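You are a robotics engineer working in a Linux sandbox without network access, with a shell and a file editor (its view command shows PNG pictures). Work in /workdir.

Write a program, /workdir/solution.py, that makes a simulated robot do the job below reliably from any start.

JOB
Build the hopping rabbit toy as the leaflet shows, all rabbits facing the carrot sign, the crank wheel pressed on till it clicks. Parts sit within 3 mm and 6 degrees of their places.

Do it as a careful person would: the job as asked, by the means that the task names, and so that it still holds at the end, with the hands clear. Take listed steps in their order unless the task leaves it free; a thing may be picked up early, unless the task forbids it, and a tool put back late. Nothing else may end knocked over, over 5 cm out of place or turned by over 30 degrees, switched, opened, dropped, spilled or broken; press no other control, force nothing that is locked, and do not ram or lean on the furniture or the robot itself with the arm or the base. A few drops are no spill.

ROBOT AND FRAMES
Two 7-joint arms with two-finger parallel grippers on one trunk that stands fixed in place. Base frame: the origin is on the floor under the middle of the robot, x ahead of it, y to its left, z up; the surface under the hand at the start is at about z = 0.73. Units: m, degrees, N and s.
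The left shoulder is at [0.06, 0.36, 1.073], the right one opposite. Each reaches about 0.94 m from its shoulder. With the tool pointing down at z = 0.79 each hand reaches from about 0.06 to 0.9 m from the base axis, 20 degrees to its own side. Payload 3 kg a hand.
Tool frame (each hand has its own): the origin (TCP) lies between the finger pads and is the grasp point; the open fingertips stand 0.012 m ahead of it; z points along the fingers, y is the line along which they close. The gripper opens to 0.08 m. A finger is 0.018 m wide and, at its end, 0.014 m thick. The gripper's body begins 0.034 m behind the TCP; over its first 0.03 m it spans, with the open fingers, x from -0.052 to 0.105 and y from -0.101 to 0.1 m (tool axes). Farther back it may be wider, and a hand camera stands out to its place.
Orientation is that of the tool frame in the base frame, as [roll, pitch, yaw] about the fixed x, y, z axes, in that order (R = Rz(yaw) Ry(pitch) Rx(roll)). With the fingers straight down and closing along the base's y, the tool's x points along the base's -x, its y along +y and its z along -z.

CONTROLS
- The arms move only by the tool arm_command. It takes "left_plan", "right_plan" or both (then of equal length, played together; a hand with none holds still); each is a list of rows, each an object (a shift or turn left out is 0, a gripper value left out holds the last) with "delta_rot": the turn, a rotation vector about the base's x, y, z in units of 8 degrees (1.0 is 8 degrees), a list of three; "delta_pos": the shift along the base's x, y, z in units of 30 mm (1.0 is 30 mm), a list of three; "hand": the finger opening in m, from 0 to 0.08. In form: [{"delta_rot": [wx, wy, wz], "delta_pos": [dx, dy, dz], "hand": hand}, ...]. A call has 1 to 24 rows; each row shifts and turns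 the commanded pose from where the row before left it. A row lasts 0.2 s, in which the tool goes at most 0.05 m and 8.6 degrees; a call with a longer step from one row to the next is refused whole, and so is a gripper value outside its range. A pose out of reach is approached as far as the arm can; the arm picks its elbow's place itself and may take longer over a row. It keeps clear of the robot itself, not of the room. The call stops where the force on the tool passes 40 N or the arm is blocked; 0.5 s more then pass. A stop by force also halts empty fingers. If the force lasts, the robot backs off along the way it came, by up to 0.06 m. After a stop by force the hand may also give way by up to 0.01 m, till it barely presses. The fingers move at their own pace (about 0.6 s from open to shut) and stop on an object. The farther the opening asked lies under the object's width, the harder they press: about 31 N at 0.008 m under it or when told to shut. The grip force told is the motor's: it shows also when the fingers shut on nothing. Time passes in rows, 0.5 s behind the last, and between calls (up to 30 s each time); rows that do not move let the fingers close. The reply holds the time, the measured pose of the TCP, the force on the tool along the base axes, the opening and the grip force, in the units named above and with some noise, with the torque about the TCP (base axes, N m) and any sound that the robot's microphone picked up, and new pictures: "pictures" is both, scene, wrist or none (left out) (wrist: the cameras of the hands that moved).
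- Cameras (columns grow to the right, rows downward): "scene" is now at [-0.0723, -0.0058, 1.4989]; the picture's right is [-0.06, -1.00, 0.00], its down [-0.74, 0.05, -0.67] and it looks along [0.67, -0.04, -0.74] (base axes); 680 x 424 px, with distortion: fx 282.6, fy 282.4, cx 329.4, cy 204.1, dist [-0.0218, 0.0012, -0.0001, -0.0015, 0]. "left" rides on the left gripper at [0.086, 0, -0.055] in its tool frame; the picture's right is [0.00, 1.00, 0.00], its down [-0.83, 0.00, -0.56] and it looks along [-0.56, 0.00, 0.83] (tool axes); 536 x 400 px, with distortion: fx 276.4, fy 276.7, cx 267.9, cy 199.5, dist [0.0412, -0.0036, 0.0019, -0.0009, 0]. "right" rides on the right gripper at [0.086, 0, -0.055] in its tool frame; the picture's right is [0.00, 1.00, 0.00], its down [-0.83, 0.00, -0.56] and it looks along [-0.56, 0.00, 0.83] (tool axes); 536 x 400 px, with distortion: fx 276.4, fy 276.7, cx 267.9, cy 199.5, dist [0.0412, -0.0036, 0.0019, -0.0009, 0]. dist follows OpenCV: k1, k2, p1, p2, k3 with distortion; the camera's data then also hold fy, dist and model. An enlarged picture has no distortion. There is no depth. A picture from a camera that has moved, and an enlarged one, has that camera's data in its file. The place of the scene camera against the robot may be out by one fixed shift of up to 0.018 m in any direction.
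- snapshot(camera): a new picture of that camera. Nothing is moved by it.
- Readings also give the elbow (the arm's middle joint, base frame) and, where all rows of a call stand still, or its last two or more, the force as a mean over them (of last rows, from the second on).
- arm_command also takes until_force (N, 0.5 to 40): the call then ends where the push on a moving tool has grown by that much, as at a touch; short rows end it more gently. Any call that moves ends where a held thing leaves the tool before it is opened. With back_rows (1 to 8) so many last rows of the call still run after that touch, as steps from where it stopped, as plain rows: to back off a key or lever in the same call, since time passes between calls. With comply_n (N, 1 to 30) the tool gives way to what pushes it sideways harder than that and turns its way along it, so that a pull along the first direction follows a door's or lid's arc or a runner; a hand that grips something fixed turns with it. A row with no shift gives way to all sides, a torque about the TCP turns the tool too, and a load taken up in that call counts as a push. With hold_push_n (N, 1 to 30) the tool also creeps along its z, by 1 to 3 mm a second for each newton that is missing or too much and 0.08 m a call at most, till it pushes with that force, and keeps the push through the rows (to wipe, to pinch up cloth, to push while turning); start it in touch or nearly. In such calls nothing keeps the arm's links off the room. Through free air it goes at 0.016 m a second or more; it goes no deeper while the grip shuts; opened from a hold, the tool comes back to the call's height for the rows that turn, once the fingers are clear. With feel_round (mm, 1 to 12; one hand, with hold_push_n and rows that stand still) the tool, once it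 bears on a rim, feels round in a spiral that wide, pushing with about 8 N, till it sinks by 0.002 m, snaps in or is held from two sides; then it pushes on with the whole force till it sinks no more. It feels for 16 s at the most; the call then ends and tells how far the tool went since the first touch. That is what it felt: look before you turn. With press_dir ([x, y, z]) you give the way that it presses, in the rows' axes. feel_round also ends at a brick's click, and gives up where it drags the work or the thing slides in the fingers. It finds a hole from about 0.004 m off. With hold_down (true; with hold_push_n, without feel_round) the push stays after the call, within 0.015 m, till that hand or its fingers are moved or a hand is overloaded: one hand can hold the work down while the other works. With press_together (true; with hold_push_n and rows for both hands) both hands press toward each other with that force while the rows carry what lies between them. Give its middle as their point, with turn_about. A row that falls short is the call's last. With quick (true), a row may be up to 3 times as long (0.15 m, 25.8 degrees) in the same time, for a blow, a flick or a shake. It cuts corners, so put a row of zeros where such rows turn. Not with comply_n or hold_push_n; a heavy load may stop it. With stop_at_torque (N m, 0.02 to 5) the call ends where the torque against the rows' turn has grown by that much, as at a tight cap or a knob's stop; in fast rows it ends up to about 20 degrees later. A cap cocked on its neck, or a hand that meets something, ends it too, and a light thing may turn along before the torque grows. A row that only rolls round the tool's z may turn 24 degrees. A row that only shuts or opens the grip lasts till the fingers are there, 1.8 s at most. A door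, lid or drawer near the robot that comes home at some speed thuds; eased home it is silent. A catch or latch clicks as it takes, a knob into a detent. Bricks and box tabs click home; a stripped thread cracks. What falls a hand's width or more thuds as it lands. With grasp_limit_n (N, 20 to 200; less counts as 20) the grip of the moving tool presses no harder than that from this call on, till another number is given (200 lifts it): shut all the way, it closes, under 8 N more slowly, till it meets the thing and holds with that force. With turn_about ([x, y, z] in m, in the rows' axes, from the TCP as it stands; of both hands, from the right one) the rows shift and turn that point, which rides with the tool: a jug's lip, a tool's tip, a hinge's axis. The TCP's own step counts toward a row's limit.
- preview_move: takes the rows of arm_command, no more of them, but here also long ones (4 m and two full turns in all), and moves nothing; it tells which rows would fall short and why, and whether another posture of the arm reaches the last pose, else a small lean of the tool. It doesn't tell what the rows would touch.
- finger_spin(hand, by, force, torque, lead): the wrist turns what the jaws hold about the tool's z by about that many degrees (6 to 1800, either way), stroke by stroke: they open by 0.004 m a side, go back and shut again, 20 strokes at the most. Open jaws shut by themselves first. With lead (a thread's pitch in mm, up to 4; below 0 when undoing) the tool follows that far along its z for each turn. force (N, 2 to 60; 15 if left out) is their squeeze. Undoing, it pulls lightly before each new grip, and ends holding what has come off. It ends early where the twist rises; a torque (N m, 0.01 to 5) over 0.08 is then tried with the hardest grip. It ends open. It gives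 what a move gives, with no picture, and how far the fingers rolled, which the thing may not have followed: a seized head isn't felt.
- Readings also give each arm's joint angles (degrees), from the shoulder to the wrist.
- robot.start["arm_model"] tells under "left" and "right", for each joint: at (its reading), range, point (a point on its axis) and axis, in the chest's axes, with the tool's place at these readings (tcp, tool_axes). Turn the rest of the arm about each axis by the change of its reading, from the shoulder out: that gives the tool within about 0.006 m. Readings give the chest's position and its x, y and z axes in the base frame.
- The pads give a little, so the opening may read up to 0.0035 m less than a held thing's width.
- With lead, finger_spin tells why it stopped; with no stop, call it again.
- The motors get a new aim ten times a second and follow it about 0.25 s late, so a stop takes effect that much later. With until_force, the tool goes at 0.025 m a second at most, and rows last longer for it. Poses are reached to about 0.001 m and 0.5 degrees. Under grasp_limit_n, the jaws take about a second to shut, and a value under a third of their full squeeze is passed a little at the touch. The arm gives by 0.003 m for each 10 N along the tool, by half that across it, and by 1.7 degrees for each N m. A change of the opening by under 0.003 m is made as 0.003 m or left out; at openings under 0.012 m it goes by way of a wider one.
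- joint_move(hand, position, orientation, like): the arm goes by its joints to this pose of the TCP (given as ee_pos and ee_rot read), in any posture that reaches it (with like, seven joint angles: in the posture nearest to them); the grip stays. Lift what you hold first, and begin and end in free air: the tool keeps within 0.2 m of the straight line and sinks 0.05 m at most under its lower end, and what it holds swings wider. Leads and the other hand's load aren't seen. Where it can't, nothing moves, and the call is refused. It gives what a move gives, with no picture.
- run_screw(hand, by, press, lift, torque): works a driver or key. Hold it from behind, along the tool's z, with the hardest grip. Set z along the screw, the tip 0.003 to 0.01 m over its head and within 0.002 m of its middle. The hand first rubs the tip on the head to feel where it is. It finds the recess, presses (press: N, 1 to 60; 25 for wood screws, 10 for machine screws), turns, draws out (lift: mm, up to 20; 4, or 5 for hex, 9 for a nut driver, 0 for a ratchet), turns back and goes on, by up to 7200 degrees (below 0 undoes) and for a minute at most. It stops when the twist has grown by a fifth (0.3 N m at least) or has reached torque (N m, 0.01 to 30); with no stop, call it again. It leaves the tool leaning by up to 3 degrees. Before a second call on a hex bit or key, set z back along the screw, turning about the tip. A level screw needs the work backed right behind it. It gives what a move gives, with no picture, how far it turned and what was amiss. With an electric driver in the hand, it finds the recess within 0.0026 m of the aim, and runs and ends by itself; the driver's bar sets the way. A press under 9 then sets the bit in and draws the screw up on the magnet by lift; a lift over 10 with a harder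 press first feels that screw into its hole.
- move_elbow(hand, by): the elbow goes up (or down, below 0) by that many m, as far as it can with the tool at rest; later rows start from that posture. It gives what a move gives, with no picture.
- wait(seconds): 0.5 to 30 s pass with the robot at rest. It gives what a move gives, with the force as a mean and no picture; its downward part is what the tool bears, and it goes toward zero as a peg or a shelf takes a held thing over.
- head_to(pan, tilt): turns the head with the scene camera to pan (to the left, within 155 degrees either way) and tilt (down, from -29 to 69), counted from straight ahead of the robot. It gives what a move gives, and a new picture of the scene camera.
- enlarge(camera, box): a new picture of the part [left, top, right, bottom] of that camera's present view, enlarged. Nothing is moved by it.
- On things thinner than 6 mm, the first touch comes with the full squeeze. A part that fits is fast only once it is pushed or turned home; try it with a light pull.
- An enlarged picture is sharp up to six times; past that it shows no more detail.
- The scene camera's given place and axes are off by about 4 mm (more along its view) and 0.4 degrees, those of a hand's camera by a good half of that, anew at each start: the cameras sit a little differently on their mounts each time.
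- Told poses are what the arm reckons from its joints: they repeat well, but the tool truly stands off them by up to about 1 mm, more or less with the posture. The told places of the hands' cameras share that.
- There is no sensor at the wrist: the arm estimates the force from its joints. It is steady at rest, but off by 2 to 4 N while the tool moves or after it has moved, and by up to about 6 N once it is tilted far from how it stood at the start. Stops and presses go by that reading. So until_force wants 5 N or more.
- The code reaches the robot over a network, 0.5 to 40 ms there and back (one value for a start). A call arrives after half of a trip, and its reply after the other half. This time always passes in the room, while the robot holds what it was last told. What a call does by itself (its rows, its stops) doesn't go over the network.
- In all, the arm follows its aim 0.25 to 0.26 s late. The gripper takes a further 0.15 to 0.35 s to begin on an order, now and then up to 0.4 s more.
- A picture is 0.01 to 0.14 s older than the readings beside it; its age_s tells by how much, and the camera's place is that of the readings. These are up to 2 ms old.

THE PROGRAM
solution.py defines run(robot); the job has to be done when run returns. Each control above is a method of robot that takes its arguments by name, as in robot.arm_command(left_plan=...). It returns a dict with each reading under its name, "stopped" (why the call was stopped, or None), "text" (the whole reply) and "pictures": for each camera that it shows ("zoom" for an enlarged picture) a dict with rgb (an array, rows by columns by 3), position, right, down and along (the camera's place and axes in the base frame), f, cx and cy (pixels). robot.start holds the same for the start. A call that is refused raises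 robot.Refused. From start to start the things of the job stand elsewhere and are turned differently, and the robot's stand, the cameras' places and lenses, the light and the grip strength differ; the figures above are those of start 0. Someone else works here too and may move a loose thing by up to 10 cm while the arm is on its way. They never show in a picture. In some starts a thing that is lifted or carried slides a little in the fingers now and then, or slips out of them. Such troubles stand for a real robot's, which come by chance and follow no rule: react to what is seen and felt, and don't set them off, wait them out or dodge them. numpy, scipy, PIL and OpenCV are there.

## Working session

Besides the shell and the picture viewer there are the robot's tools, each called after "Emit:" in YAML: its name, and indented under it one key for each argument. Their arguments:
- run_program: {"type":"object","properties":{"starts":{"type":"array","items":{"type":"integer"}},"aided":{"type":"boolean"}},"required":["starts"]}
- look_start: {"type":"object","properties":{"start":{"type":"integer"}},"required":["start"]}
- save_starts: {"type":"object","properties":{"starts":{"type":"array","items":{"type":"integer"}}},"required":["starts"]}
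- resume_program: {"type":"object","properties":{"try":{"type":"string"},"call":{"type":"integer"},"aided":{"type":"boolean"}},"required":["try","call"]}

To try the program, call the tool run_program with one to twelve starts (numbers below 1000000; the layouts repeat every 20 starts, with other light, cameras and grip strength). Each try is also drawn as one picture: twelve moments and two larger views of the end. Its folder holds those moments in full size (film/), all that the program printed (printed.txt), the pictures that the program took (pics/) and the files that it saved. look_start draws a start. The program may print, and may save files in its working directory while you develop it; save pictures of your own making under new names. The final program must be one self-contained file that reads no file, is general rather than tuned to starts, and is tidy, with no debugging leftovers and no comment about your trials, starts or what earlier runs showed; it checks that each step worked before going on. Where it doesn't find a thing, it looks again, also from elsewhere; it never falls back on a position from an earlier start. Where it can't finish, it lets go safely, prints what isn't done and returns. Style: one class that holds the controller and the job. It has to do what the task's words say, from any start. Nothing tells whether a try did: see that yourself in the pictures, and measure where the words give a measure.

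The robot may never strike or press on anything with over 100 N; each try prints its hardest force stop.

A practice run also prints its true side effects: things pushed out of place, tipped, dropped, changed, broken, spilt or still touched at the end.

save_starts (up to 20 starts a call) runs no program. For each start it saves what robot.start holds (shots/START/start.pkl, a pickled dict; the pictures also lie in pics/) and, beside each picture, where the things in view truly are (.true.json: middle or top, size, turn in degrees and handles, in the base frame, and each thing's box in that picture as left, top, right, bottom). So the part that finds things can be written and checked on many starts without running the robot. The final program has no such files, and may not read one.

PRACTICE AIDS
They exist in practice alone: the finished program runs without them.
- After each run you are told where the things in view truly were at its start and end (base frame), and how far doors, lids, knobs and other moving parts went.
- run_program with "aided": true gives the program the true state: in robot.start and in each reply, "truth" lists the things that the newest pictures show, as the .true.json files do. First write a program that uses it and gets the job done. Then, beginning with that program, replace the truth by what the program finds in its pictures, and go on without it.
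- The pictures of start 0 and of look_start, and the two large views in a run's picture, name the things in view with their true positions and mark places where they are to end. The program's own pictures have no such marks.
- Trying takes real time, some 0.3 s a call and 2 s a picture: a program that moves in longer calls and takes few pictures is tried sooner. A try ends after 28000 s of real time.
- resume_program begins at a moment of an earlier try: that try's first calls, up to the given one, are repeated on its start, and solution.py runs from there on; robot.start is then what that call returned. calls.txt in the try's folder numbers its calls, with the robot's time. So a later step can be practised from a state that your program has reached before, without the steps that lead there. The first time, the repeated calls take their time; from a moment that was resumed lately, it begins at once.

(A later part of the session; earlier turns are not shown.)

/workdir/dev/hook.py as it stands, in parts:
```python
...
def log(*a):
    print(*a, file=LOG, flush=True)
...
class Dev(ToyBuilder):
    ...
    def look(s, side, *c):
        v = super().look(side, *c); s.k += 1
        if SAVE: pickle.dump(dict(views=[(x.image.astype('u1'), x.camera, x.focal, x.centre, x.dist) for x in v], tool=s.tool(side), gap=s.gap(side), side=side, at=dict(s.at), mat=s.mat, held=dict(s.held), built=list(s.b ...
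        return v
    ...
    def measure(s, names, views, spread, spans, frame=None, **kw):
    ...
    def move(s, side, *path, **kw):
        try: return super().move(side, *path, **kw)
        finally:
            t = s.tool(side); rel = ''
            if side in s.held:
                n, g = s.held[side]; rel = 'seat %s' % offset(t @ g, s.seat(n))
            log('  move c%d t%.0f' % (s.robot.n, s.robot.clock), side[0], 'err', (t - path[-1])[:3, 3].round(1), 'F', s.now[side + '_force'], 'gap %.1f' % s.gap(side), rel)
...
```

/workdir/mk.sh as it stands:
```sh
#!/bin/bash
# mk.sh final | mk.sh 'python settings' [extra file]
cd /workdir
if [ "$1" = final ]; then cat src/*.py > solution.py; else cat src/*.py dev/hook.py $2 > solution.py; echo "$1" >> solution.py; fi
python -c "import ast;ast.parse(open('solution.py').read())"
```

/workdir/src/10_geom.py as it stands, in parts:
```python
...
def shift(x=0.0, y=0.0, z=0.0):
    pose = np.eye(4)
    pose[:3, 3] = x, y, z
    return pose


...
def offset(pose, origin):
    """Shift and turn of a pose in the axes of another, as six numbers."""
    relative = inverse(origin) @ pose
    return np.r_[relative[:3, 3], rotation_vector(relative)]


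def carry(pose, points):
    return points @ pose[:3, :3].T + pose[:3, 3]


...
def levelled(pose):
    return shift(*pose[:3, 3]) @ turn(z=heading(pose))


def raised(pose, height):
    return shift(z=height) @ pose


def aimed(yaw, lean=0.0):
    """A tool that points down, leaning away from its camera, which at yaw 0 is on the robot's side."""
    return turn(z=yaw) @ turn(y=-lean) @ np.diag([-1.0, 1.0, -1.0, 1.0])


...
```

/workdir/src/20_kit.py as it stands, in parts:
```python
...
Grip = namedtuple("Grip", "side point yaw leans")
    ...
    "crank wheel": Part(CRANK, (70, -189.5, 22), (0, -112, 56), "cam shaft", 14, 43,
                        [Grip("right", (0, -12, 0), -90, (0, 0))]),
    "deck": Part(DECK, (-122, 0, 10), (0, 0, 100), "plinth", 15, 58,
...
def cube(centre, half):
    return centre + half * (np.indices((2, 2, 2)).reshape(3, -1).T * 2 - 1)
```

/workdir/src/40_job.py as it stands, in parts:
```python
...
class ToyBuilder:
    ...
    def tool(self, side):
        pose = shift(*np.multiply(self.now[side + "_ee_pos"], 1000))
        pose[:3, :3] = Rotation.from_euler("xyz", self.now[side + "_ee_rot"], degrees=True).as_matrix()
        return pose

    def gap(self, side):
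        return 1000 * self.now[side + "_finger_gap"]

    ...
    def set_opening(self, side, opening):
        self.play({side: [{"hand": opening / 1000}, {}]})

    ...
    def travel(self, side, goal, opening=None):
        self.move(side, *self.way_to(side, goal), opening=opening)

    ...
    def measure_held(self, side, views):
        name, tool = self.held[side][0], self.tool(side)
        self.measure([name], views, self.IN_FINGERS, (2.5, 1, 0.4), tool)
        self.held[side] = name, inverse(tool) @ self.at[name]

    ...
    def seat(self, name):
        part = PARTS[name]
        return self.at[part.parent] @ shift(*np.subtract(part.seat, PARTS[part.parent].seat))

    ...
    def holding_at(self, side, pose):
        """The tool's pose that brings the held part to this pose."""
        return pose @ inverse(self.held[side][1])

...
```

```bash
cd /workdir && cat src/40_job.py dev/hook.py dev/x1.py dev/lg dev/vis.py dev/vv.py dev/cat.py
```

```text
# ---------------------------------------------------------------- controller and job

class Setback(Exception):
    """A step did not work."""


class ToyBuilder:
    SIDES = ("left", "right")
    FAST, SLOW, CREEP = 45.0, 10.0, 2.0
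    MAT_HEIGHT = 750.0
    ON_MAT = (4, 4, 2, 0.3, 0.3, 1.5)
    IN_FINGERS = (2, 0.3, 2, 0.7, 2, 0.7)

    def __init__(self, robot):
        self.robot = robot
        self.now = robot.start
        self.mount = {side: inverse(self.tool(side)) @ told_camera(robot.start["pictures"][side]) for side in self.SIDES}
        self.shoulder = {side: 1000 * np.add(robot.start["chest position"], robot.start["arm_model"][side]["point"][0])
                         for side in self.SIDES}
        self.mat = None
        self.at = {}
        self.built = ["plinth"]
        self.held = {}

    # ------------------------------------------------------------ readings and moves

    def tool(self, side):
        pose = shift(*np.multiply(self.now[side + "_ee_pos"], 1000))
        pose[:3, :3] = Rotation.from_euler("xyz", self.now[side + "_ee_rot"], degrees=True).as_matrix()
        return pose

    def gap(self, side):
        return 1000 * self.now[side + "_finger_gap"]

    def rows(self, side, path, pace):
        rows, here = [], self.tool(side)
        for pose in path:
            way, spin = pose[:3, 3] - here[:3, 3], rotation_vector(pose @ inverse(here))
            count = int(max(1, np.ceil(np.linalg.norm(way) / pace), np.ceil(np.linalg.norm(spin) / 8)))
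            rows += [{"delta_pos": list(way / count / 30), "delta_rot": list(spin / count / 8)}] * count
            here = pose
        return rows

    def play(self, plans, **options):
        """Runs the rows of one hand or both; tells why they were stopped, if they were."""
        length = max(len(rows) for rows in plans.values())
        for first in range(0, length, 24):
            batch = {side + "_plan": (rows + [{}] * length)[first:min(first + 24, length)] for side, rows in plans.items()}
            self.now = self.robot.arm_command(**batch, **options)
            if self.now["stopped"]:
                return self.now["stopped"]
        return None

    def move(self, side, *path, pace=FAST, opening=None, rest=2):
        rows = self.rows(side, path, pace) + [{}] * rest
        if opening is not None:
            rows[0] = {**rows[0], "hand": opening / 1000}
        stopped = self.play({side: rows})
        if stopped:
            raise Setback(f"the {side} arm was stopped: {stopped}")

    def set_opening(self, side, opening):
        self.play({side: [{"hand": opening / 1000}, {}]})

    def rise_needed(self, side, start, goal):
        """How far the straight way between two poses must be lifted to clear everything."""
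        points = [HAND_UNDERSIDE, cube((0, 0, 5), np.array([9, self.gap(side) / 2 + 15, 6]))]
        name, grip = self.held.get(side, (None, None))
        if name:
            points.append(carry(grip, PARTS[name].shape.corners))
        spin = rotation_vector(goal @ inverse(start))
        swept = np.vstack([carry(shift(*(start + share * (goal - start))[:3, 3]) @ turn(*share * spin)
                                 @ shift(*-start[:3, 3]) @ start, np.vstack(points)) for share in np.linspace(0, 1, 40)])
        rise = self.mat[2, 3] + 25 - swept[:, 2].min()
        for other, pose in self.at.items():
            corners = carry(pose, PARTS[other].shape.corners)
            over = ((swept > corners.min(0) - 20) & (swept < corners.max(0) + 20))[:, :2].all(1)
            if other != name and over.any():
                rise = max(rise, corners[:, 2].max() + 12 - swept[over, 2].min())
        return max(rise, 0.0)

    def way_to(self, side, goal):
        """Up, across and down."""
        here = self.tool(side)
        height = max(here[2, 3], goal[2, 3])
        start, end = raised(here, height - here[2, 3]), raised(goal, height - goal[2, 3])
        stops = [start, end]
        if np.linalg.norm(offset(end, start)[3:]) > 135:
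            stops.insert(1, shift(*(start + end)[:3, 3] / 2) @ aimed(0))
        rise = max(self.rise_needed(side, *leg) for leg in zip(stops, stops[1:]))
        stops = [raised(pose, rise) for pose in stops]
        return [stops[0], *stops, stops[-1], goal]

    def travel(self, side, goal, opening=None):
        self.move(side, *self.way_to(side, goal), opening=opening)

    def parking(self, side):
        return shift(420, np.sign(self.shoulder[side][1]) * 480, 1050) @ aimed(0)

    def park(self, side):
        if np.linalg.norm(offset(self.tool(side), self.parking(side))) > 10:
            self.move(side, *self.way_to(side, self.parking(side)), rest=0)

    def spare_reach(self, side, pose):
        axis = pose[:3, 2]
        arm = pose[:3, 3] - 207 * axis - self.shoulder[side]
        return 719 - np.hypot(np.linalg.norm(np.cross(arm, axis)) - 88, arm @ axis)

    # ------------------------------------------------------------ looking

    def look(self, side, *close_ups):
        """The hand camera's picture, and an enlarged one around each set of points."""
        tool = self.tool(side)
        camera, scene = tool @ self.mount[side], [(fingers(self.gap(side)), tool)]
        views = [as_view(self.robot.snapshot(camera=side)["pictures"][side], camera, scene)]
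        for points in close_ups:
            box = box_around(views[0], points)
            if box:
                views.append(as_view(self.robot.enlarge(camera=side, box=box)["pictures"]["zoom"], camera, scene))
        return views

    def around(self, *names):
        """Everything but these parts."""
        for side, (name, grip) in self.held.items():
            self.at[name] = self.tool(side) @ grip
        return [(HOLDERS, self.mat)] + [(PARTS[name].shape, pose) for name, pose in self.at.items() if name not in names]

    def measure(self, names, views, spread, spans, frame=None):
        """Fits the parts as one rigid thing; the spread is meant in the frame's axes."""
        others = self.around(*names)
        frame = self.at[names[0]] if frame is None else frame
        thing = joined(*[(PARTS[name].shape, inverse(frame) @ self.at[name]) for name in names])
        found = fit(thing, frame, views, spread, others, spans)
        if found.match < 0.5:
            raise Setback(f"the {names[0]} is not where it should be")
        for name in names:
            self.at[name] = found.pose @ inverse(frame) @ self.at[name]
        return found

    def measure_held(self, side, views):
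        name, tool = self.held[side][0], self.tool(side)
        self.measure([name], views, self.IN_FINGERS, (2.5, 1, 0.4), tool)
        self.held[side] = name, inverse(tool) @ self.at[name]

    def calibrate(self, side):
        """Finds where the camera sits on the hand from its view of the open fingers."""
        tool, pads = self.tool(side), pad_edges(self.gap(side))
        halves = [carry(tool, pads.corners[pads.corners[:, 1] * sign > 0]) for sign in (1, -1)]
        views = [view._replace(scene=()) for view in self.look(side, *halves)]
        guesses = search(pads, [raised(tool, height) for height in (-4, -2, 0, 2, 4)], views[0], 8)
        black = np.array([(9, sign * (self.gap(side) / 2 + 7.5), z) for sign in (1, -1) for z in (-2, 2, 6)])
        fits = [fit(pads, guess, views, (3, 3, 3, 0.25, 0.25, 0.25), spans=(1.5, 0.6, 0.25), prior=tool)
                for guess in guesses]
        found = max(fits, key=lambda each: each.match - colour_at(views[0], carry(each.pose, black)).mean() / 200)
        if found.match > 0.6:
            self.mount[side] = inverse(found.pose) @ views[0].camera
        return found

    def survey(self):
        """Finds the mat, first from the head, then from both hands."""
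        picture = self.robot.start["pictures"]["scene"]
        view = as_view(picture, told_camera(picture))
        self.mat = levelled(fit(KIT, find_mat(view, self.MAT_HEIGHT)[0], [view], (20, 20, 1, 0.3, 0.3, 3), spans=(25, 12, 6)).pose)
        goals = {side: self.mat @ shift(-60, sign * 200, 230) @ aimed(0) for side, sign in zip(self.SIDES, (1, -1))}
        self.play({side: [{"hand": 0.08}] + self.rows(side, [goal], self.FAST) + [{}] * 3 for side, goal in goals.items()})
        for side in self.SIDES:
            self.calibrate(side)
            views = self.look(side)
            guess = search(KIT, [self.mat @ turn(z=yaw) for yaw in (-2, 0, 2)], views[0], 60, count=1)[0]
            self.mat = levelled(fit(KIT, guess, views, (5, 5, 5, 0.3, 0.3, 2), [(HOLDERS, guess)], (8, 4, 2, 1)).pose)
        self.at = {name: self.mat @ shift(*part.home) for name, part in PARTS.items()}

    # ------------------------------------------------------------ handling parts

    def seat(self, name):
        part = PARTS[name]
        return self.at[part.parent] @ shift(*np.subtract(part.seat, PARTS[part.parent].seat))

    def choose_grip(self, name, grips, goal):
        """The hand, and the tool's pose on the part, that reach both places with the least lean."""
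        choices = []
        for order, grip in enumerate(grips):
            for lean in range(grip.leans[0], grip.leans[1] + 1, 5):
                hold = shift(*grip.point) @ shift(z=lean / 10) @ aimed(grip.yaw, lean) @ shift(z=-GROOVE)
                spare = min(self.spare_reach(grip.side, raised(pose, height) @ hold)
                            for pose in (self.at[name], goal) for height in (0, PARTS[name].depth + 25))
                choices.append((max(12 - spare, 0), lean + 6 * order, grip.side, hold))
        short, _, side, hold = min(choices, key=lambda choice: choice[:2])
        return side, hold, short

    def pick(self, name, side, hold):
        part = PARTS[name]
        self.park(self.SIDES[side == "left"])
        self.travel(side, raised(levelled(self.at[name]) @ hold, 45), opening=min(part.width + 22, 80))
        self.measure([name], self.look(side, carry(self.at[name], part.shape.corners)), self.ON_MAT, (4, 2, 0.8))
        grasp = levelled(self.at[name]) @ hold
        self.move(side, raised(grasp, 35), grasp, pace=self.SLOW)
        self.measure([name], self.look(side, carry(self.at[name], part.shape.corners)), (1, 1, 1, 0.3, 0.3, 1), (2, 0.8))
        grasp = levelled(self.at[name]) @ hold
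        if np.abs(offset(grasp, self.tool(side))[:3]).max() > 1.0:
            self.move(side, grasp)
        tool = self.tool(side)
        self.set_opening(side, 0)
        if not part.width - 5 < self.gap(side) < part.width + 2:
            raise Setback(f"the fingers did not close on the {name}")
        self.held[side] = name, inverse(hold)
        self.move(side, raised(tool, 28), pace=self.SLOW / 2, rest=0)

    def holding_at(self, side, pose):
        """The tool's pose that brings the held part to this pose."""
        return pose @ inverse(self.held[side][1])

    def aim(self, side, name, seat_name):
        """Measures the toy and the held part in the same pictures."""
        part = PARTS[seat_name]
        views = self.look(side, cube(raised(self.seat(seat_name), part.depth + 10)[:3, 3], 30))
        self.measure_held(side, views)
        self.measure(self.built, views, self.ON_MAT, (3, 1.2, 0.5))

    def insert(self, side, name, seat_name):
        part = PARTS[seat_name]
        self.travel(side, self.holding_at(side, raised(self.seat(seat_name), part.depth + 15)))
        self.aim(side, name, seat_name)
        self.move(side, self.holding_at(side, raised(self.seat(seat_name), part.depth + 4)), pace=self.SLOW / 2)
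        self.aim(side, name, seat_name)
        for aside in (0, 0.5, -0.5, 1, -1):
            seat = self.seat(seat_name) @ (shift(x=aside) if part.shape is CARROT else shift(y=aside))
            self.move(side, *[self.holding_at(side, raised(seat, part.depth + height)) for height in (2, -4)], pace=self.CREEP)
            if (self.tool(side) @ self.held[side][1])[2, 3] - seat[2, 3] < part.depth - 2:
                break
            self.move(side, raised(self.tool(side), 4), rest=0)
        else:
            raise Setback(f"the {name} does not go in")
        self.move(side, self.holding_at(side, raised(seat, 3)), pace=self.SLOW / 2, rest=0)
        self.move(side, self.holding_at(side, raised(seat, -1.5)), pace=self.CREEP)

    def release(self, side):
        self.around()
        name, _ = self.held.pop(side)
        self.set_opening(side, min(PARTS[name].width + 16, 80))
        self.move(side, raised(self.tool(side), 40), pace=self.SLOW)
        self.measure([name], self.look(side, carry(self.at[name], PARTS[name].shape.corners)), (1, 1, 1.5, 1, 1, 1), (2.5, 0.8))

    def mount_part(self, name):
        part = PARTS[name]
        side, hold, short = self.choose_grip(name, part.grips[:1] if part.shape is WALL else part.grips, self.seat(name))
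        if short > 4 and part.shape is WALL:
            side, hold, _ = self.choose_grip(name, part.grips[:1], self.seat("left wall"))
            self.pick(name, side, hold)
            self.insert(side, name, "left wall")
            self.release(side)
            side, hold, _ = self.choose_grip(name, part.grips[1:], self.seat(name))
        self.pick(name, side, hold)
        if part.shape is CRANK:
            self.press_crank(side)
        else:
            self.insert(side, name, name)
        self.release(side)
        self.built.append(name)

    def build(self):
        self.survey()
        for name in PARTS:
            if name not in self.built:
                self.mount_part(name)


def run(robot):
    ToyBuilder(robot).build()


# ================================================================ DEV HOOKS
import pickle, os, json, glob, time, traceback
np.set_printoptions(precision=2, suppress=True, linewidth=200)
LOG = open('log.txt', 'w')
def log(*a):
    print(*a, file=LOG, flush=True)
class Counting:
    def __init__(s, r): s.r = r; s.n = 0; s.start = r.start; s.Refused = r.Refused; s.truth = r.start.get('truth'); s.clock = 0
    def __getattr__(s, k):
        f = getattr(s.r, k)
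        def g(**kw):
            s.n += 1; r = f(**kw)
            if r.get('truth'): s.truth = r['truth']
            s.clock = r.get('clock', s.clock)
            extra = [l for l in r['text'].split('\n') if l.strip() and l.split(':')[0] not in r and 'picture' not in l and 'truth' not in l]
            if r.get('stopped') or extra or r.get('sound'): log('   !! call', s.n, k, r.get('stopped'), r.get('sound'), [e[:160] for e in extra])
            return r
        return g
def draw_items(view, items, others):
    im = np.clip(view.image[..., ::-1], 0, 255).astype('u1').copy()
    for t, p in items:
        pts, n = edge_points(t, p, view, others)
        if not len(pts): continue
        q, _ = project(view, carry(p, pts)); pl, st = edges_near(view, q, n, 3); ok = ((abs(pl) < 1.2) & (st > 0)).any(1)
        for a, o in zip(q, ok): cv2.circle(im, (int(a[0] * 16), int(a[1] * 16)), 14, (255, 255, 0) if o else (255, 0, 255), -1, cv2.LINE_AA, 4)
    return im[::-1, ::-1]
class Dev(ToyBuilder):
    k = 0
    def look(s, side, *c):
        v = super().look(side, *c); s.k += 1
        if SAVE: pickle.dump(dict(views=[(x.image.astype('u1'), x.camera, x.focal, x.centre, x.dist) for x in v], tool=s.tool(side), gap=s.gap(side), side=side, at=dict(s.at), mat=s.mat, held=dict(s.held), built=list(s.built), truth=s.robot.truth), open('v%03d.pkl' % s.k, 'wb'))
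        return v
    def true_miss(s, name):
        c = PARTS[name].shape.corners; mid = carry(s.at[name], (c.min(0) + c.max(0)) / 2)
        d = [mid - np.array(t['centre']) * 1000 for t in s.robot.truth or [] if name.split()[-1] in t['name'].split() and 'centre' in t]
        return min(d, key=np.linalg.norm).round(1) if d else None
    def measure(s, names, views, spread, spans, frame=None, **kw):
        others = s.around(*names); before = s.at[names[0]]; F = None
        try:
            F = super().measure(names, views, spread, spans, frame, **kw); return F
        finally:
            log('  v%03d c%d' % (s.k, s.robot.n), names[0], '+%d' % (len(names) - 1), 'HELD' if frame is not None else '', 'moved', offset(s.at[names[0]], before), 'match', F and (round(float(F.match), 2), F.samples), 'true', s.true_miss(names[0]))
            if SAVE:
                th = joined(*[(PARTS[n].shape, s.at[n]) for n in names])
                ims = [np.pad(i, ((0, max(0, 400 - i.shape[0])), (0, max(0, 536 - i.shape[1])), (0, 0)))[:400, :536] for i in (draw_items(v, [(th, np.eye(4))], others) for v in views)]
                cv2.imwrite('m%03d_%s.jpg' % (s.k, names[0].replace(' ', '_')), np.hstack(ims))
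    def calibrate(s, side):
        m = s.mount[side]; F = super().calibrate(side); log('calib', side, offset(s.mount[side], m), round(F.match, 2)); return F
    def move(s, side, *path, **kw):
        try: return super().move(side, *path, **kw)
        finally:
            t = s.tool(side); rel = ''
            if side in s.held:
                n, g = s.held[side]; rel = 'seat %s' % offset(t @ g, s.seat(n))
            log('  move c%d t%.0f' % (s.robot.n, s.robot.clock), side[0], 'err', (t - path[-1])[:3, 3].round(1), 'F', s.now[side + '_force'], 'gap %.1f' % s.gap(side), rel)
    def choose_grip(s, name, *a):
        r = super().choose_grip(name, *a); log(' grip', name, r[0], 'lean %.0f' % np.degrees(np.arccos(-r[1][2, 2])), *r[2:]); return r
    def mount_part(s, name):
        log('== %s call %d t %.0f' % (name, s.robot.n, s.robot.clock))
        pickle.dump({k: v for k, v in s.__dict__.items() if k not in ('robot', 'now', 'survey')}, open('state_%d.pkl' % s.robot.n, 'wb'))
        if name == STOP: raise SystemError('stop')
        super().mount_part(name)
        log('== seated', name, offset(s.at[name], s.seat(name)))
def run(robot):
    r = Counting(robot)
    if RESUME:
        d = Dev.__new__(Dev); d.__dict__.update(pickle.load(open(RESUME, 'rb'))); d.robot = r; d.now = robot.wait(seconds=0.5); d.survey = lambda: None
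        r.n = int(RESUME.split('_')[-1][:-4]) + 1
    else: d = Dev(r)
    try: MAIN(d)
    except Exception as e:
        log(traceback.format_exc()); print('ENDED', repr(e))
    print('built', len(d.built), 'calls', r.n, 'clock', r.clock)
SAVE, STOP, RESUME, MAIN = True, None, None, lambda d: d.build()
def press_crank(self, side):
    name='crank wheel'
    self.travel(side, self.holding_at(side, self.seat(name) @ shift(y=-45)))
    def brace(off): return levelled(self.at['cam shaft']) @ shift(y=112+off) @ aimed(-90, 40) @ shift(9, 0, -10)
    self.travel('left', brace(15), opening=0)
    self.measure(self.built, self.look('left', cube(carry(self.at['cam shaft'], np.array([0,100,0])), 35)), self.ON_MAT, (3, 1.2, 0.5))
    self.move('left', brace(5), brace(0.5), pace=self.CREEP*2)
    self.look('left', cube(carry(self.at['cam shaft'], np.array([0,112,0])), 15))
    for back in (45, 19):
        views = self.look(side, cube(carry(self.seat(name), np.array([0,-back+10,0])), 28))
        self.measure_held(side, views)
        self.measure(self.built, views, self.ON_MAT, (3, 1.2, 0.5))
        self.measure(['cam shaft'], views, (.4,.7,.4,.1,1,.1), (1, 0.5))
        self.move(side, self.holding_at(side, self.seat(name) @ shift(y=-19 if back==45 else -16)), pace=self.SLOW/2)
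    for back in np.arange(14,-9,-1.5):
        self.now=self.robot.arm_command(right_plan=[{'delta_pos':[0,1.5/30,0]},{},{}])
        log(back, offset(self.tool(side)@self.held[side][1], self.seat(name)), self.now['right_force'], self.now['left_force'], offset(self.tool('left'),brace(0))[:3],self.gap(side))
        if self.now['right_force'][1]<-33 or 'click' in self.now['text']: break
    log(self.now['text'])
    self.robot.snapshot(camera='scene'); self.look(side)
Dev.press_crank=press_crank
#!/bin/bash
grep -v '^  File\|^    \|^Traceback' /workdir/runs/$1/log.txt | sed 's/  */ /g; s/\[ /[/g; s/ \]/]/g' | cut -c1-${2:-170}
import pickle,glob,os,sys,time
for f in sorted(glob.glob('/workdir/src/[123]*.py')): exec(open(f).read())
def load(f): return pickle.load(open(f+'.pkl','rb'))
def mkview(P,mount=np.eye(4),scene=()):
    C=np.eye(4); C[:3,:3]=Rotation.from_matrix(np.stack([P['right'],P['down'],P['along']],1)).as_matrix(); C[:3,3]=P['position']*1000
    return View(P['rgb'].astype('f4'),C@mount,np.array([P['f'],P.get('fy',P['f'])]),np.array([P['cx'],P['cy']])-0.5,P.get('dist',np.zeros(5)),list(scene))
def draw(view,items,scale=2,gain=1.0):
    im=cv2.resize(np.clip(view.image[...,::-1]*gain,0,255).astype('u1'),None,fx=scale,fy=scale,interpolation=cv2.INTER_CUBIC)
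    for k,(t,p) in enumerate(items):
        pts,n=edge_points(t,p,view,[it for j,it in enumerate(items) if j!=k])
        if not len(pts): continue
        q,_=project(view,carry(p,pts)); pl,st=edges_near(view,q,n,3); ok=((abs(pl)<1.2)&(st>0)).any(1)
        for a,o in zip((q+0.5)*scale-0.5,ok): cv2.circle(im,(int(a[0]*16),int(a[1]*16)),20,(255,255,0) if o else (255,0,255),-1,cv2.LINE_AA,4)
    return im[::-1,::-1]
def sheet(ims,cols,out):
    h=max(i.shape[0] for i in ims); w=max(i.shape[1] for i in ims)
    ims=[np.pad(i,((0,h-i.shape[0]),(0,w-i.shape[1]),(0,0))) for i in ims]
    while len(ims)%cols: ims.append(ims[0]*0)
    cv2.imwrite(out,np.vstack([np.hstack(ims[i:i+cols]) for i in range(0,len(ims),cols)]))
np.set_printoptions(precision=2,suppress=True,linewidth=160)
def loadv(f,fing=True):
    d=load(f); sc=[(fingers(d['gap']),d['tool'])] if fing else []
    d['v']=[View(im.astype('f4'),c,fo,ce,di,sc) for im,c,fo,ce,di in d['views']]; return d
# vv.py run k[:i] ... -> writes raw views as jpgs and tiles them
import sys,pickle,cv2,numpy as np
P=[]
for a in sys.argv[3:]:
    k,_,sel=a.partition(':'); d=pickle.load(open('/workdir/runs/%s/v%03d.pkl'%(sys.argv[2],int(k)),'rb'))
    for i in (range(len(d['views'])) if not sel else map(int,sel)):
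        p=cv2.resize(d['views'][i][0][::-1,::-1,::-1],(536,400)); cv2.putText(p,'v%s.%d'%(k,i),(5,15),0,0.5,(0,255,255),1); P.append(p)
cols=int(sys.argv[1])
while len(P)%cols: P.append(P[0]*0)
cv2.imwrite('/workdir/pics/t.png',np.vstack([np.hstack(P[i:i+cols]) for i in range(0,len(P),cols)]))
import sys,cv2,numpy as np
# cat.py cols files... : tiles all 536x400 panes of the files into pics/t.png
cols=int(sys.argv[1]); P=[]
for f in sys.argv[2:]:
    f,_,sel=f.partition(':'); im=cv2.imread(f); n=max(1,im.shape[1]//536)
    for i in (range(n) if not sel else [int(c) for c in sel]):
        p=cv2.resize(im[:,i*536:(i+1)*536] if im.shape[0]<=400 else im,(536,400)); cv2.putText(p,'/'.join(f.split('/')[-2:])[4:-4],(5,15),0,0.5,(0,255,255),1); P.append(p)
while len(P)%cols: P.append(P[0]*0)
cv2.imwrite('/workdir/pics/t.png',np.vstack([np.hstack(P[i:i+cols]) for i in range(0,len(P),cols)]))
```

View /workdir/pics/leaf.png

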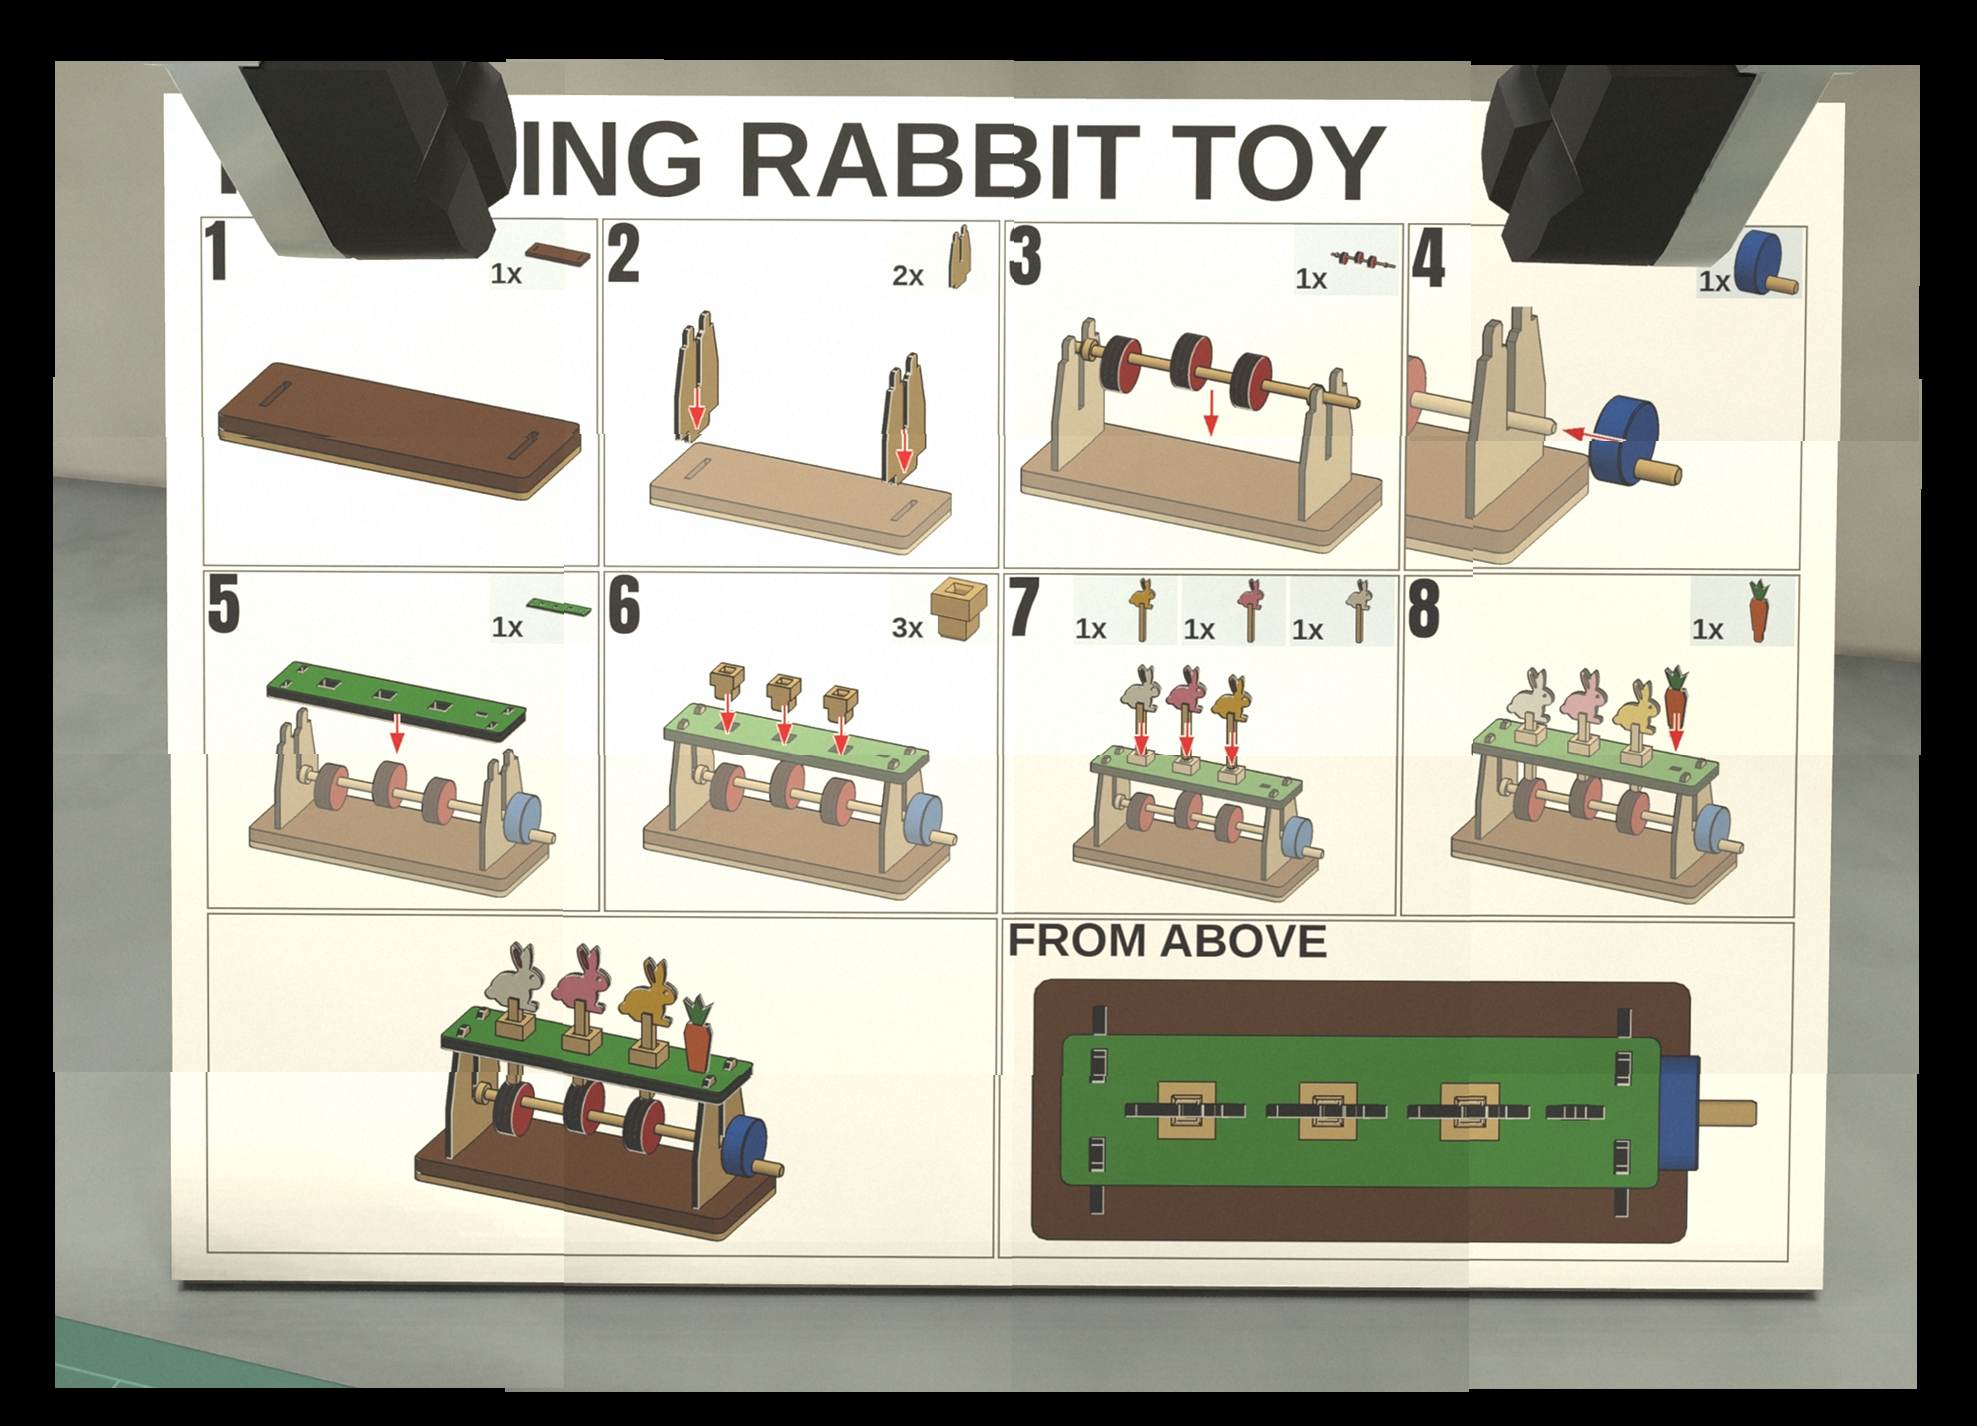

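```bash
cd /workdir && dev/lg 015_start0 && ls runs/015_start0 runs/015_start0/film; cat shots/0/pics/000_scene.true.json | head -c 3000; nproc
```

```text
== crank wheel call 72 t 0
 grip crank wheel right lean 0 0
 move c73 t76 l err [-0.1 -0.4 0.3] F [1.3, -1.5, -1.1] gap 23.4 
 move c74 t81 r err [1.1 -0.4 -0.1] F [1.1, 1.4, -1.1] gap 65.1 
 v020 c76 crank wheel +0 moved [1.29 2.4 1.73 0.31 0.01 0.03] match (0.89, 572) true [-0.5 2.9 1.]
 move c77 t83 r err [-0.2 -0.4 0.5] F [-2.0, -2.3, -0.6] gap 65.1 
 v021 c79 crank wheel +0 moved [-0.07 -0.05 -0.77 0.15 -0.02 -0.] match (0.9, 736) true [-0.5 2.8 0.2]
 move c80 t85 r err [0.1 0.4 -0.8] F [-2.0, -2.2, 0.7] gap 65.1 
 move c82 t88 r err [-0.1 0.2 -0.3] F [-2.5, -0.7, -1.5] gap 42.7 seat [10.26 -76.1 -5.87 0.19 0.54 0.21]
 move c83 t90 r err [-0. 0.5 -0.] F [-0.9, 1.2, -0.1] gap 42.7 seat [-0.07 -44.57 -0.1 -0.31 -0.06 0.21]
 move c84 t96 l err [1.1 -0.2 -0.4] F [1.6, -1.5, -2.0] gap 0.0 
 v022 c86 plinth +3 moved [-0.55 7.45 -1.06 0.12 0.62 0.48] match (0.92, 424) true [-1. 0.8 -1.6]
 move c87 t98 l err [-0.1 0.2 -0.1] F [1.1, -0.7, -2.2] gap 0.0 
 v024 c91 crank wheel +0 HELD moved [0.03 -0.76 0.93 0.62 0.01 -0.15] match (0.88, 524) true [-0.9 2.8 0.4]
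 v024 c91 plinth +3 moved [0.1 -0.53 2.02 0.17 -0.08 -0.86] match (0.63, 429) true [-0.9 0.3 0.4]
 v024 c91 cam shaft +0 moved [0.33 0.91 -0.2 0.02 -0.04 0.07] match (0.79, 137) true [0.2 1.4 0.1]
 move c92 t100 r err [0.5 -0.1 -0.] F [-1.0, 0.6, -1.9] gap 42.7 seat [0.49 -19.06 -0.01 0.09 -0.06 -0.14]
 v025 c94 crank wheel +0 HELD moved [0.03 -0.23 -0.13 -0.17 -0. -0.05] match (0.8, 99) true [-0.6 2.9 -0.]
 v025 c94 plinth +3 moved [-0.86 0.07 0.48 0.11 0.13 0.45] match (0.72, 821) true [-1.7 0.3 0.9]
 v025 c94 cam shaft +0 moved [-0.03 -0.06 -0.09 -0.01 -0.04 0.] match (0.96, 272) true [-0.5 1.3 0.5]
 move c95 t102 r err [-0.7 0. -0.1] F [-1.4, 1.6, -0.3] gap 42.7 seat [-0.63 -15.97 -0.02 0.32 -0.24 -0.15]
14.0 [-0.43 -14.47 -0.45 0.22 -0.24 -0.15] [-0.1, 1.6, -0.5] [0.9, -0.7, -2.2] [1.85 -0.44 1.44] 42.7
12.5 [-0.24 -12.97 -0.16 0.22 -0.24 -0.15] [-1.0, 2.3, -2.1] [0.9, -0.7, -2.2] [1.85 -0.44 1.44] 42.7
11.0 [0.06 -11.67 -0.17 0.22 -0.24 -0.15] [-0.9, 2.4, -1.6] [1.0, -0.6, -2.3] [1.85 -0.44 1.44] 42.7
9.5 [-0.04 -10.37 -0.26 0.32 -0.24 -0.15] [-0.3, 1.3, -1.7] [1.0, -0.6, -2.2] [1.85 -0.44 1.44] 42.7
8.0 [0.16 -8.07 -0.07 0.32 -0.24 -0.15] [-0.4, -0.6, -1.5] [1.1, -0.8, -2.2] [1.77 -0.44 1.51] 42.7
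6.5 [-0.14 -6.97 0.02 0.32 -0.24 -0.15] [-0.3, -0.7, -0.8] [1.3, -0.7, -2.5] [1.92 -0.44 1.38] 42.7
5.0 [0.06 -5.36 0.4 0.32 -0.24 -0.15] [-0.5, 0.2, -0.7] [1.3, -1.0, -2.4] [1.77 -0.44 1.51] 42.7
3.5 [0.15 -4.36 0.3 0.32 -0.24 -0.15] [0.7, 1.3, -2.5] [1.3, -1.0, -2.5] [1.85 -0.44 1.44] 42.7
2.0 [-0.15 -2.06 0.48 0.32 -0.24 -0.15] [-1.6, 2.9, -1.5] [1.3, -1.0, -2.3] [1.85 -0.44 1.44] 42.7
0.5 [-0.05 -1.06 0.37 0.32 -0.24 -0.15] [-1.4, 2.5, 0.2] [1.4, -1.0, -2.4] [1.85 -0.44 1.44] 42.7
-1.0 [0.35 0.74 0.46 0.32 -0.24 -0.15] [-0.8, -0.3, 1.9] [1.4, -0.7, -2.5] [1.92 -0.44 1.38] 42.7
-2.5 [-0.55 1.64 0.45 0.32 -0.24 -0.15] [0.2, -0.4, 0.7] [1.4, -0.8, -2.4] [1.85 -0.44 1.44] 42.7
-4.0 [-0.55 3.14 0.54 0.32 -0.24 -0.15] [0.2, 0.9, 0.6] [1.4, -1.0, -2.3] [1.77 -0.44 1.51] 42.7
-5.5 [0.17 4.44 0.43 0.32 -0.24 -0.25] [-1.0, -2.0, 1.9] [1.3, -0.2, -2.7] [1.99 -0.44 1.46] 42.7
-7.0 [-0.24 5.44 0.52 0.32 -0.24 -0.25] [0.1, -2.1, 2.5] [1.3, -0.1, -2.7] [1.99 -0.44 1.46] 42.7
-8.5 [0.16 6.64 0.43 0.42 -0.24 -0.25] [-0.9, -1.8, 0.9] [1.7, -0.2, -2.3] [1.92 -0.44 1.38] 42.7
clock: 119.9
left_ee_pos: [0.6742, 0.0852, 0.8059]
left_ee_rot: [179.9, 40.1, 90.3]
left_force: [1.7, -0.2, -2.3]
left_mean force: [1.63, 0.01, -2.35]
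left_torque: [-0.12, 0.13, 0.03]
left_finger_gap: 0.0
left_grip_force: 23.7
left_joint angles: [10.8, 42.1, 8.7, 101.9, 58.4, 38.7, -120.8]
left_elbow: [0.3249, 0.2959, 1.2529]
right_ee_pos: [0.6745, -0.1571, 0.8088]
right_ee_rot: [179.9, -0.4, 89.9]
right_force: [-0.9, -1.8, 0.9]
right_mean force: [-0.98, -1.97, 1.1]
right_torque: [-0.14, -0.06, 0.05]
right_finger_gap: 0.0427
right_grip_force: 31.5
right_joint angles: [15.3, 38.2, 3.1, 104.5, -2.6, 37.2, 110.0]
right_elbow: [0.3099, -0.2868, 1.2701]
right joints allow a turn about the tool's z of: [40.0, -350.0]
chest position: [0.0, 0.0, 1.0731]
chest axes: [[1.0, 0.0, 0.0001], [0.0, 1.0, 0.0], [-0.0001, 0.0, 1.0]]
head pan, tilt: [-3.6, 47.8]
 move c115 t123 r err [0.1 0.1 0.1] F [-0.6, 2.0, -0.8] gap 58.8 
 v027 c117 crank wheel +0 moved [0. 0. 0. 0. 0. 0.] match None true [-1.5 9.7 -0.3]
<run_path>.Setback: the crank wheel is not where it should be

runs/015_start0:
calls.txt
film
film.png
log.txt
m020_crank_wheel.jpg
m021_crank_wheel.jpg
m022_plinth.jpg
m024_cam_shaft.jpg
m024_crank_wheel.jpg
m024_plinth.jpg
m025_cam_shaft.jpg
m025_crank_wheel.jpg
m025_plinth.jpg
m027_crank_wheel.jpg
pics
printed.txt
solution.py
state_72.pkl
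v020.pkl
v021.pkl
v022.pkl
v023.pkl
v024.pkl
v025.pkl
v026.pkl
v027.pkl

runs/015_start0/film:
00_70s.png
01_76s.png
02_81s.png
03_81s.png
04_86s.png
05_96s.png
06_102s.png
07_108s.png
08_114s.png
09_114s.png
10_120s.png
11_123s.png
{"time_s": 0.0, "things": [{"name": "end wall", "centre": [0.685, 0.14, 0.804], "size": [0.005, 0.08, 0.108], "yaw": -90.0, "tilt": 0, "foot_top_z": [0.75, 0.858], "box": [272, 158, 278, 189]}, {"name": "end wall", "centre": [0.685, 0.195, 0.804], "size": [0.005, 0.08, 0.108], "yaw": -90.0, "tilt": 0, "foot_top_z": [0.75, 0.858], "box": [255, 159, 263, 191]}, {"name": "cam shaft", "centre": [0.57, -0.057, 0.779], "size": [0.05, 0.052, 0.238], "yaw": -146.0, "tilt": 90, "foot_top_z": [0.754, 0.804], "box": [297, 192, 367, 208]}, {"name": "grass deck", "centre": [0.493, -0.05, 0.765], "size": [0.228, 0.058, 0.01], "yaw": -90.0, "tilt": 0, "foot_top_z": [0.76, 0.77], "box": [296, 211, 368, 230]}, {"name": "guide block", "centre": [0.545, -0.235, 0.763], "size": [0.022, 0.022, 0.026], "yaw": -90.0, "tilt": 0, "foot_top_z": [0.75, 0.776], "box": [381, 201, 389, 209]}, {"name": "white hopping rabbit", "centre": [0.545, 0.12, 0.807], "size": [0.045, 0.008, 0.114], "yaw": -90.0, "tilt": 0, "foot_top_z": [0.75, 0.864], "box": [270, 189, 284, 209]}, {"name": "guide block", "centre": [0.545, -0.29, 0.763], "size": [0.022, 0.022, 0.026], "yaw": -90.0, "tilt": 0, "foot_top_z": [0.75, 0.776], "box": [397, 201, 405, 209]}, {"name": "pink hopping rabbit", "centre": [0.545, 0.192, 0.807], "size": [0.045, 0.008, 0.114], "yaw": -90.0, "tilt": 0, "foot_top_z": [0.75, 0.864], "box": [247, 190, 261, 210]}, {"name": "guide block", "centre": [0.545, -0.345, 0.763], "size": [0.022, 0.022, 0.026], "yaw": -90.0, "tilt": 0, "foot_top_z": [0.75, 0.776], "box": [413, 200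, 421, 208]}, {"name": "yellow hopping rabbit", "centre": [0.545, 0.264, 0.807], "size": [0.045, 0.008, 0.114], "yaw": -90.0, "tilt": 0, "foot_top_z": [0.75, 0.864], "box": [224, 191, 238, 211]}, {"name": "carrot sign", "centre": [0.685, -0.34, 0.787], "size": [0.022, 0.005, 0.074], "yaw": -90.0, "tilt": 0, "foot_top_z": [0.75, 0.824], "box": [403, 164, 411, 178]}, {"name": "crank wheel", "centre": [0.685, -0.259, 0.772], "size": [0.043, 0.043, 0.039], "yaw": 163.0, "tilt": 90, "foot_top_z": [0.75, 0.793], "box": [377, 170, 389, 182]}, {"name": "toy plinth", "centre": [0.675, -0.05, 0.759], "size": [0.25, 0.1, 0.018], "yaw": -90.0, "tilt": 0, "foot_top_z": [0.75, 0.768], "box": [294, 170, 364, 195]}, {"name": "cam toy board", "centre": [0.615, -0.05, 0.757], "size": [0.7, 0.32, 0.054], "yaw": -90.0, "tilt": 0, "foot_top_z": [0.73, 0.784], "box": [221, 163, 439, 240]}, {"name": "cam toy leaflet", "centre": [0.932, -0.078, 0.863], "size": [0.42, 0.193, 0.265], "yaw": -78.0, "tilt": 0, "foot_top_z": [0.73, 0.995], "box": [275, 79, 384, 169]}]}2
```

```bash
cd /workdir && python - <<'E'
import re
s=open('src/20_kit.py').read()
s=s.replace('''[Grip("right", (0, -12, 0), -90, (0, 0))]''','''[Grip("right", (0, -11, -4), -90, (-15, -15))]''')
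open('src/20_kit.py','w').write(s)
E
cat > dev/x1.py <<'E'
def press_crank(self, side):
    name='crank wheel'
    self.travel(side, self.holding_at(side, self.seat(name) @ shift(y=-55)))
    def brace(): return levelled(self.at['cam shaft']) @ shift(y=34, z=-3) @ aimed(-90, 20)
    self.travel('left', raised(brace(),45), opening=26)
    self.measure(self.built, self.look('left', cube(carry(self.at['cam shaft'], np.array([0,50,0])), 45)), self.ON_MAT, (3, 1.2, 0.5))
    self.move('left', raised(brace(),35), brace(), pace=self.SLOW)
    self.measure(self.built, self.look('left', cube(carry(self.at['cam shaft'], np.array([0,40,0])), 25)), (1,1,1,.3,.3,.5), (1.2, 0.5))
    self.move('left', brace())
    self.set_opening('left', 0)
    log('gap', self.gap('left'), self.now['left_force'])
    for back in (55, 19):
        views = self.look(side, cube(carry(self.seat(name), np.array([0,-back/2-5,0])), 28))
        self.measure_held(side, views)
        self.measure(self.built, views, self.ON_MAT, (3, 1.2, 0.5))
        self.measure(['cam shaft'], views, (.4,.7,.4,.1,1,.1), (1, 0.5))
        self.move(side, self.holding_at(side, self.seat(name) @ shift(y=-19 if back==55 else -16)), pace=self.SLOW/2)
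    self.move(side, self.holding_at(side, self.seat(name) @ shift(y=-4)), pace=self.CREEP)
    for back in np.arange(4,-14,-1.5):
        self.now=self.robot.arm_command(right_plan=[{'delta_pos':[0,1.5/30,0]},{},{}])
        log(back, offset(self.tool(side)@self.held[side][1], self.seat(name)), self.now['right_force'], self.now['left_force'], offset(self.tool('left'),brace())[:3],self.gap(side))
        if self.now['right_force'][1]<-33 or 'click' in self.now['text']: break
    log(self.now['text']); log(list(self.now))
    self.look(side); self.look('left')
    self.set_opening('left', 26)
    self.move('left', raised(self.tool('left'),60), pace=self.SLOW)
Dev.press_crank=press_crank
E
./mk.sh "STOP='deck'; RESUME='/workdir/runs/013_start0/state_71.pkl'" dev/x1.py
```

```text
(no output)
```

Emit:
resume_program:
  try: "runs/013_start0"
  call: 71
  aided: true

```text
start 0: the program ran to its end; ended at 127 s after 45 calls; force stops 0; side effects: none; picture: runs/016_start0/film.png
truly, at the start (base frame, m): end wall middle [0.685, 0.14, 0.804], turned -90.0 degrees; end wall middle [0.685, 0.195, 0.804], turned -90.0 degrees; cam shaft middle [0.57, -0.057, 0.779], turned -146.0 degrees; grass deck middle [0.493, -0.05, 0.765], turned -90.0 degrees; guide block middle [0.545, -0.235, 0.763], turned -90.0 degrees; white hopping rabbit middle [0.545, 0.12, 0.807], turned -90.0 degrees; guide block middle [0.545, -0.29, 0.763], turned -90.0 degrees; pink hopping rabbit middle [0.545, 0.192, 0.807], turned -90.0 degrees; guide block middle [0.545, -0.345, 0.763], turned -90.0 degrees; yellow hopping rabbit middle [0.545, 0.264, 0.807], turned -90.0 degrees; carrot sign middle [0.685, -0.34, 0.787], turned -90.0 degrees; crank wheel middle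 [0.685, -0.259, 0.772], turned 163.0 degrees; toy plinth middle [0.675, -0.05, 0.759], turned -90.0 degrees; cam toy board middle [0.615, -0.05, 0.757], turned -90.0 degrees; cam toy leaflet middle [0.932, -0.078, 0.863], turned -78.0 degrees
truly, at the end (base frame, m): end wall middle [0.674, -0.142, 0.811], turned -90.0 degrees; end wall middle [0.675, 0.061, 0.811], turned -90.0 degrees; cam shaft middle [0.674, -0.046, 0.804], turned 137.0 degrees; grass deck middle [0.493, -0.05, 0.765], turned -90.0 degrees; guide block middle [0.545, -0.235, 0.763], turned -90.0 degrees; white hopping rabbit middle [0.545, 0.12, 0.807], turned -90.0 degrees; guide block middle [0.545, -0.29, 0.763], turned -90.0 degrees; pink hopping rabbit middle [0.545, 0.192, 0.807], turned -90.0 degrees; guide block middle [0.545, -0.345, 0.763], turned -90.0 degrees; yellow hopping rabbit middle [0.545, 0.264, 0.807], turned -90.0 degrees; carrot sign middle [0.685, -0.34, 0.787], turned -90.0 degrees; crank wheel middle [0.673, -0.17, 0.806], turned 2.0 degrees; toy plinth middle [0.674, -0.042, 0.759], turned -90.0 degrees; cam toy board middle [0.615, -0.05, 0.757], turned -90.0 degrees; cam toy leaflet middle [0.932, -0.078, 0.863], turned -78.0 degrees
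ENDED SystemError('stop')
built 5 calls 116 clock 126.6
```

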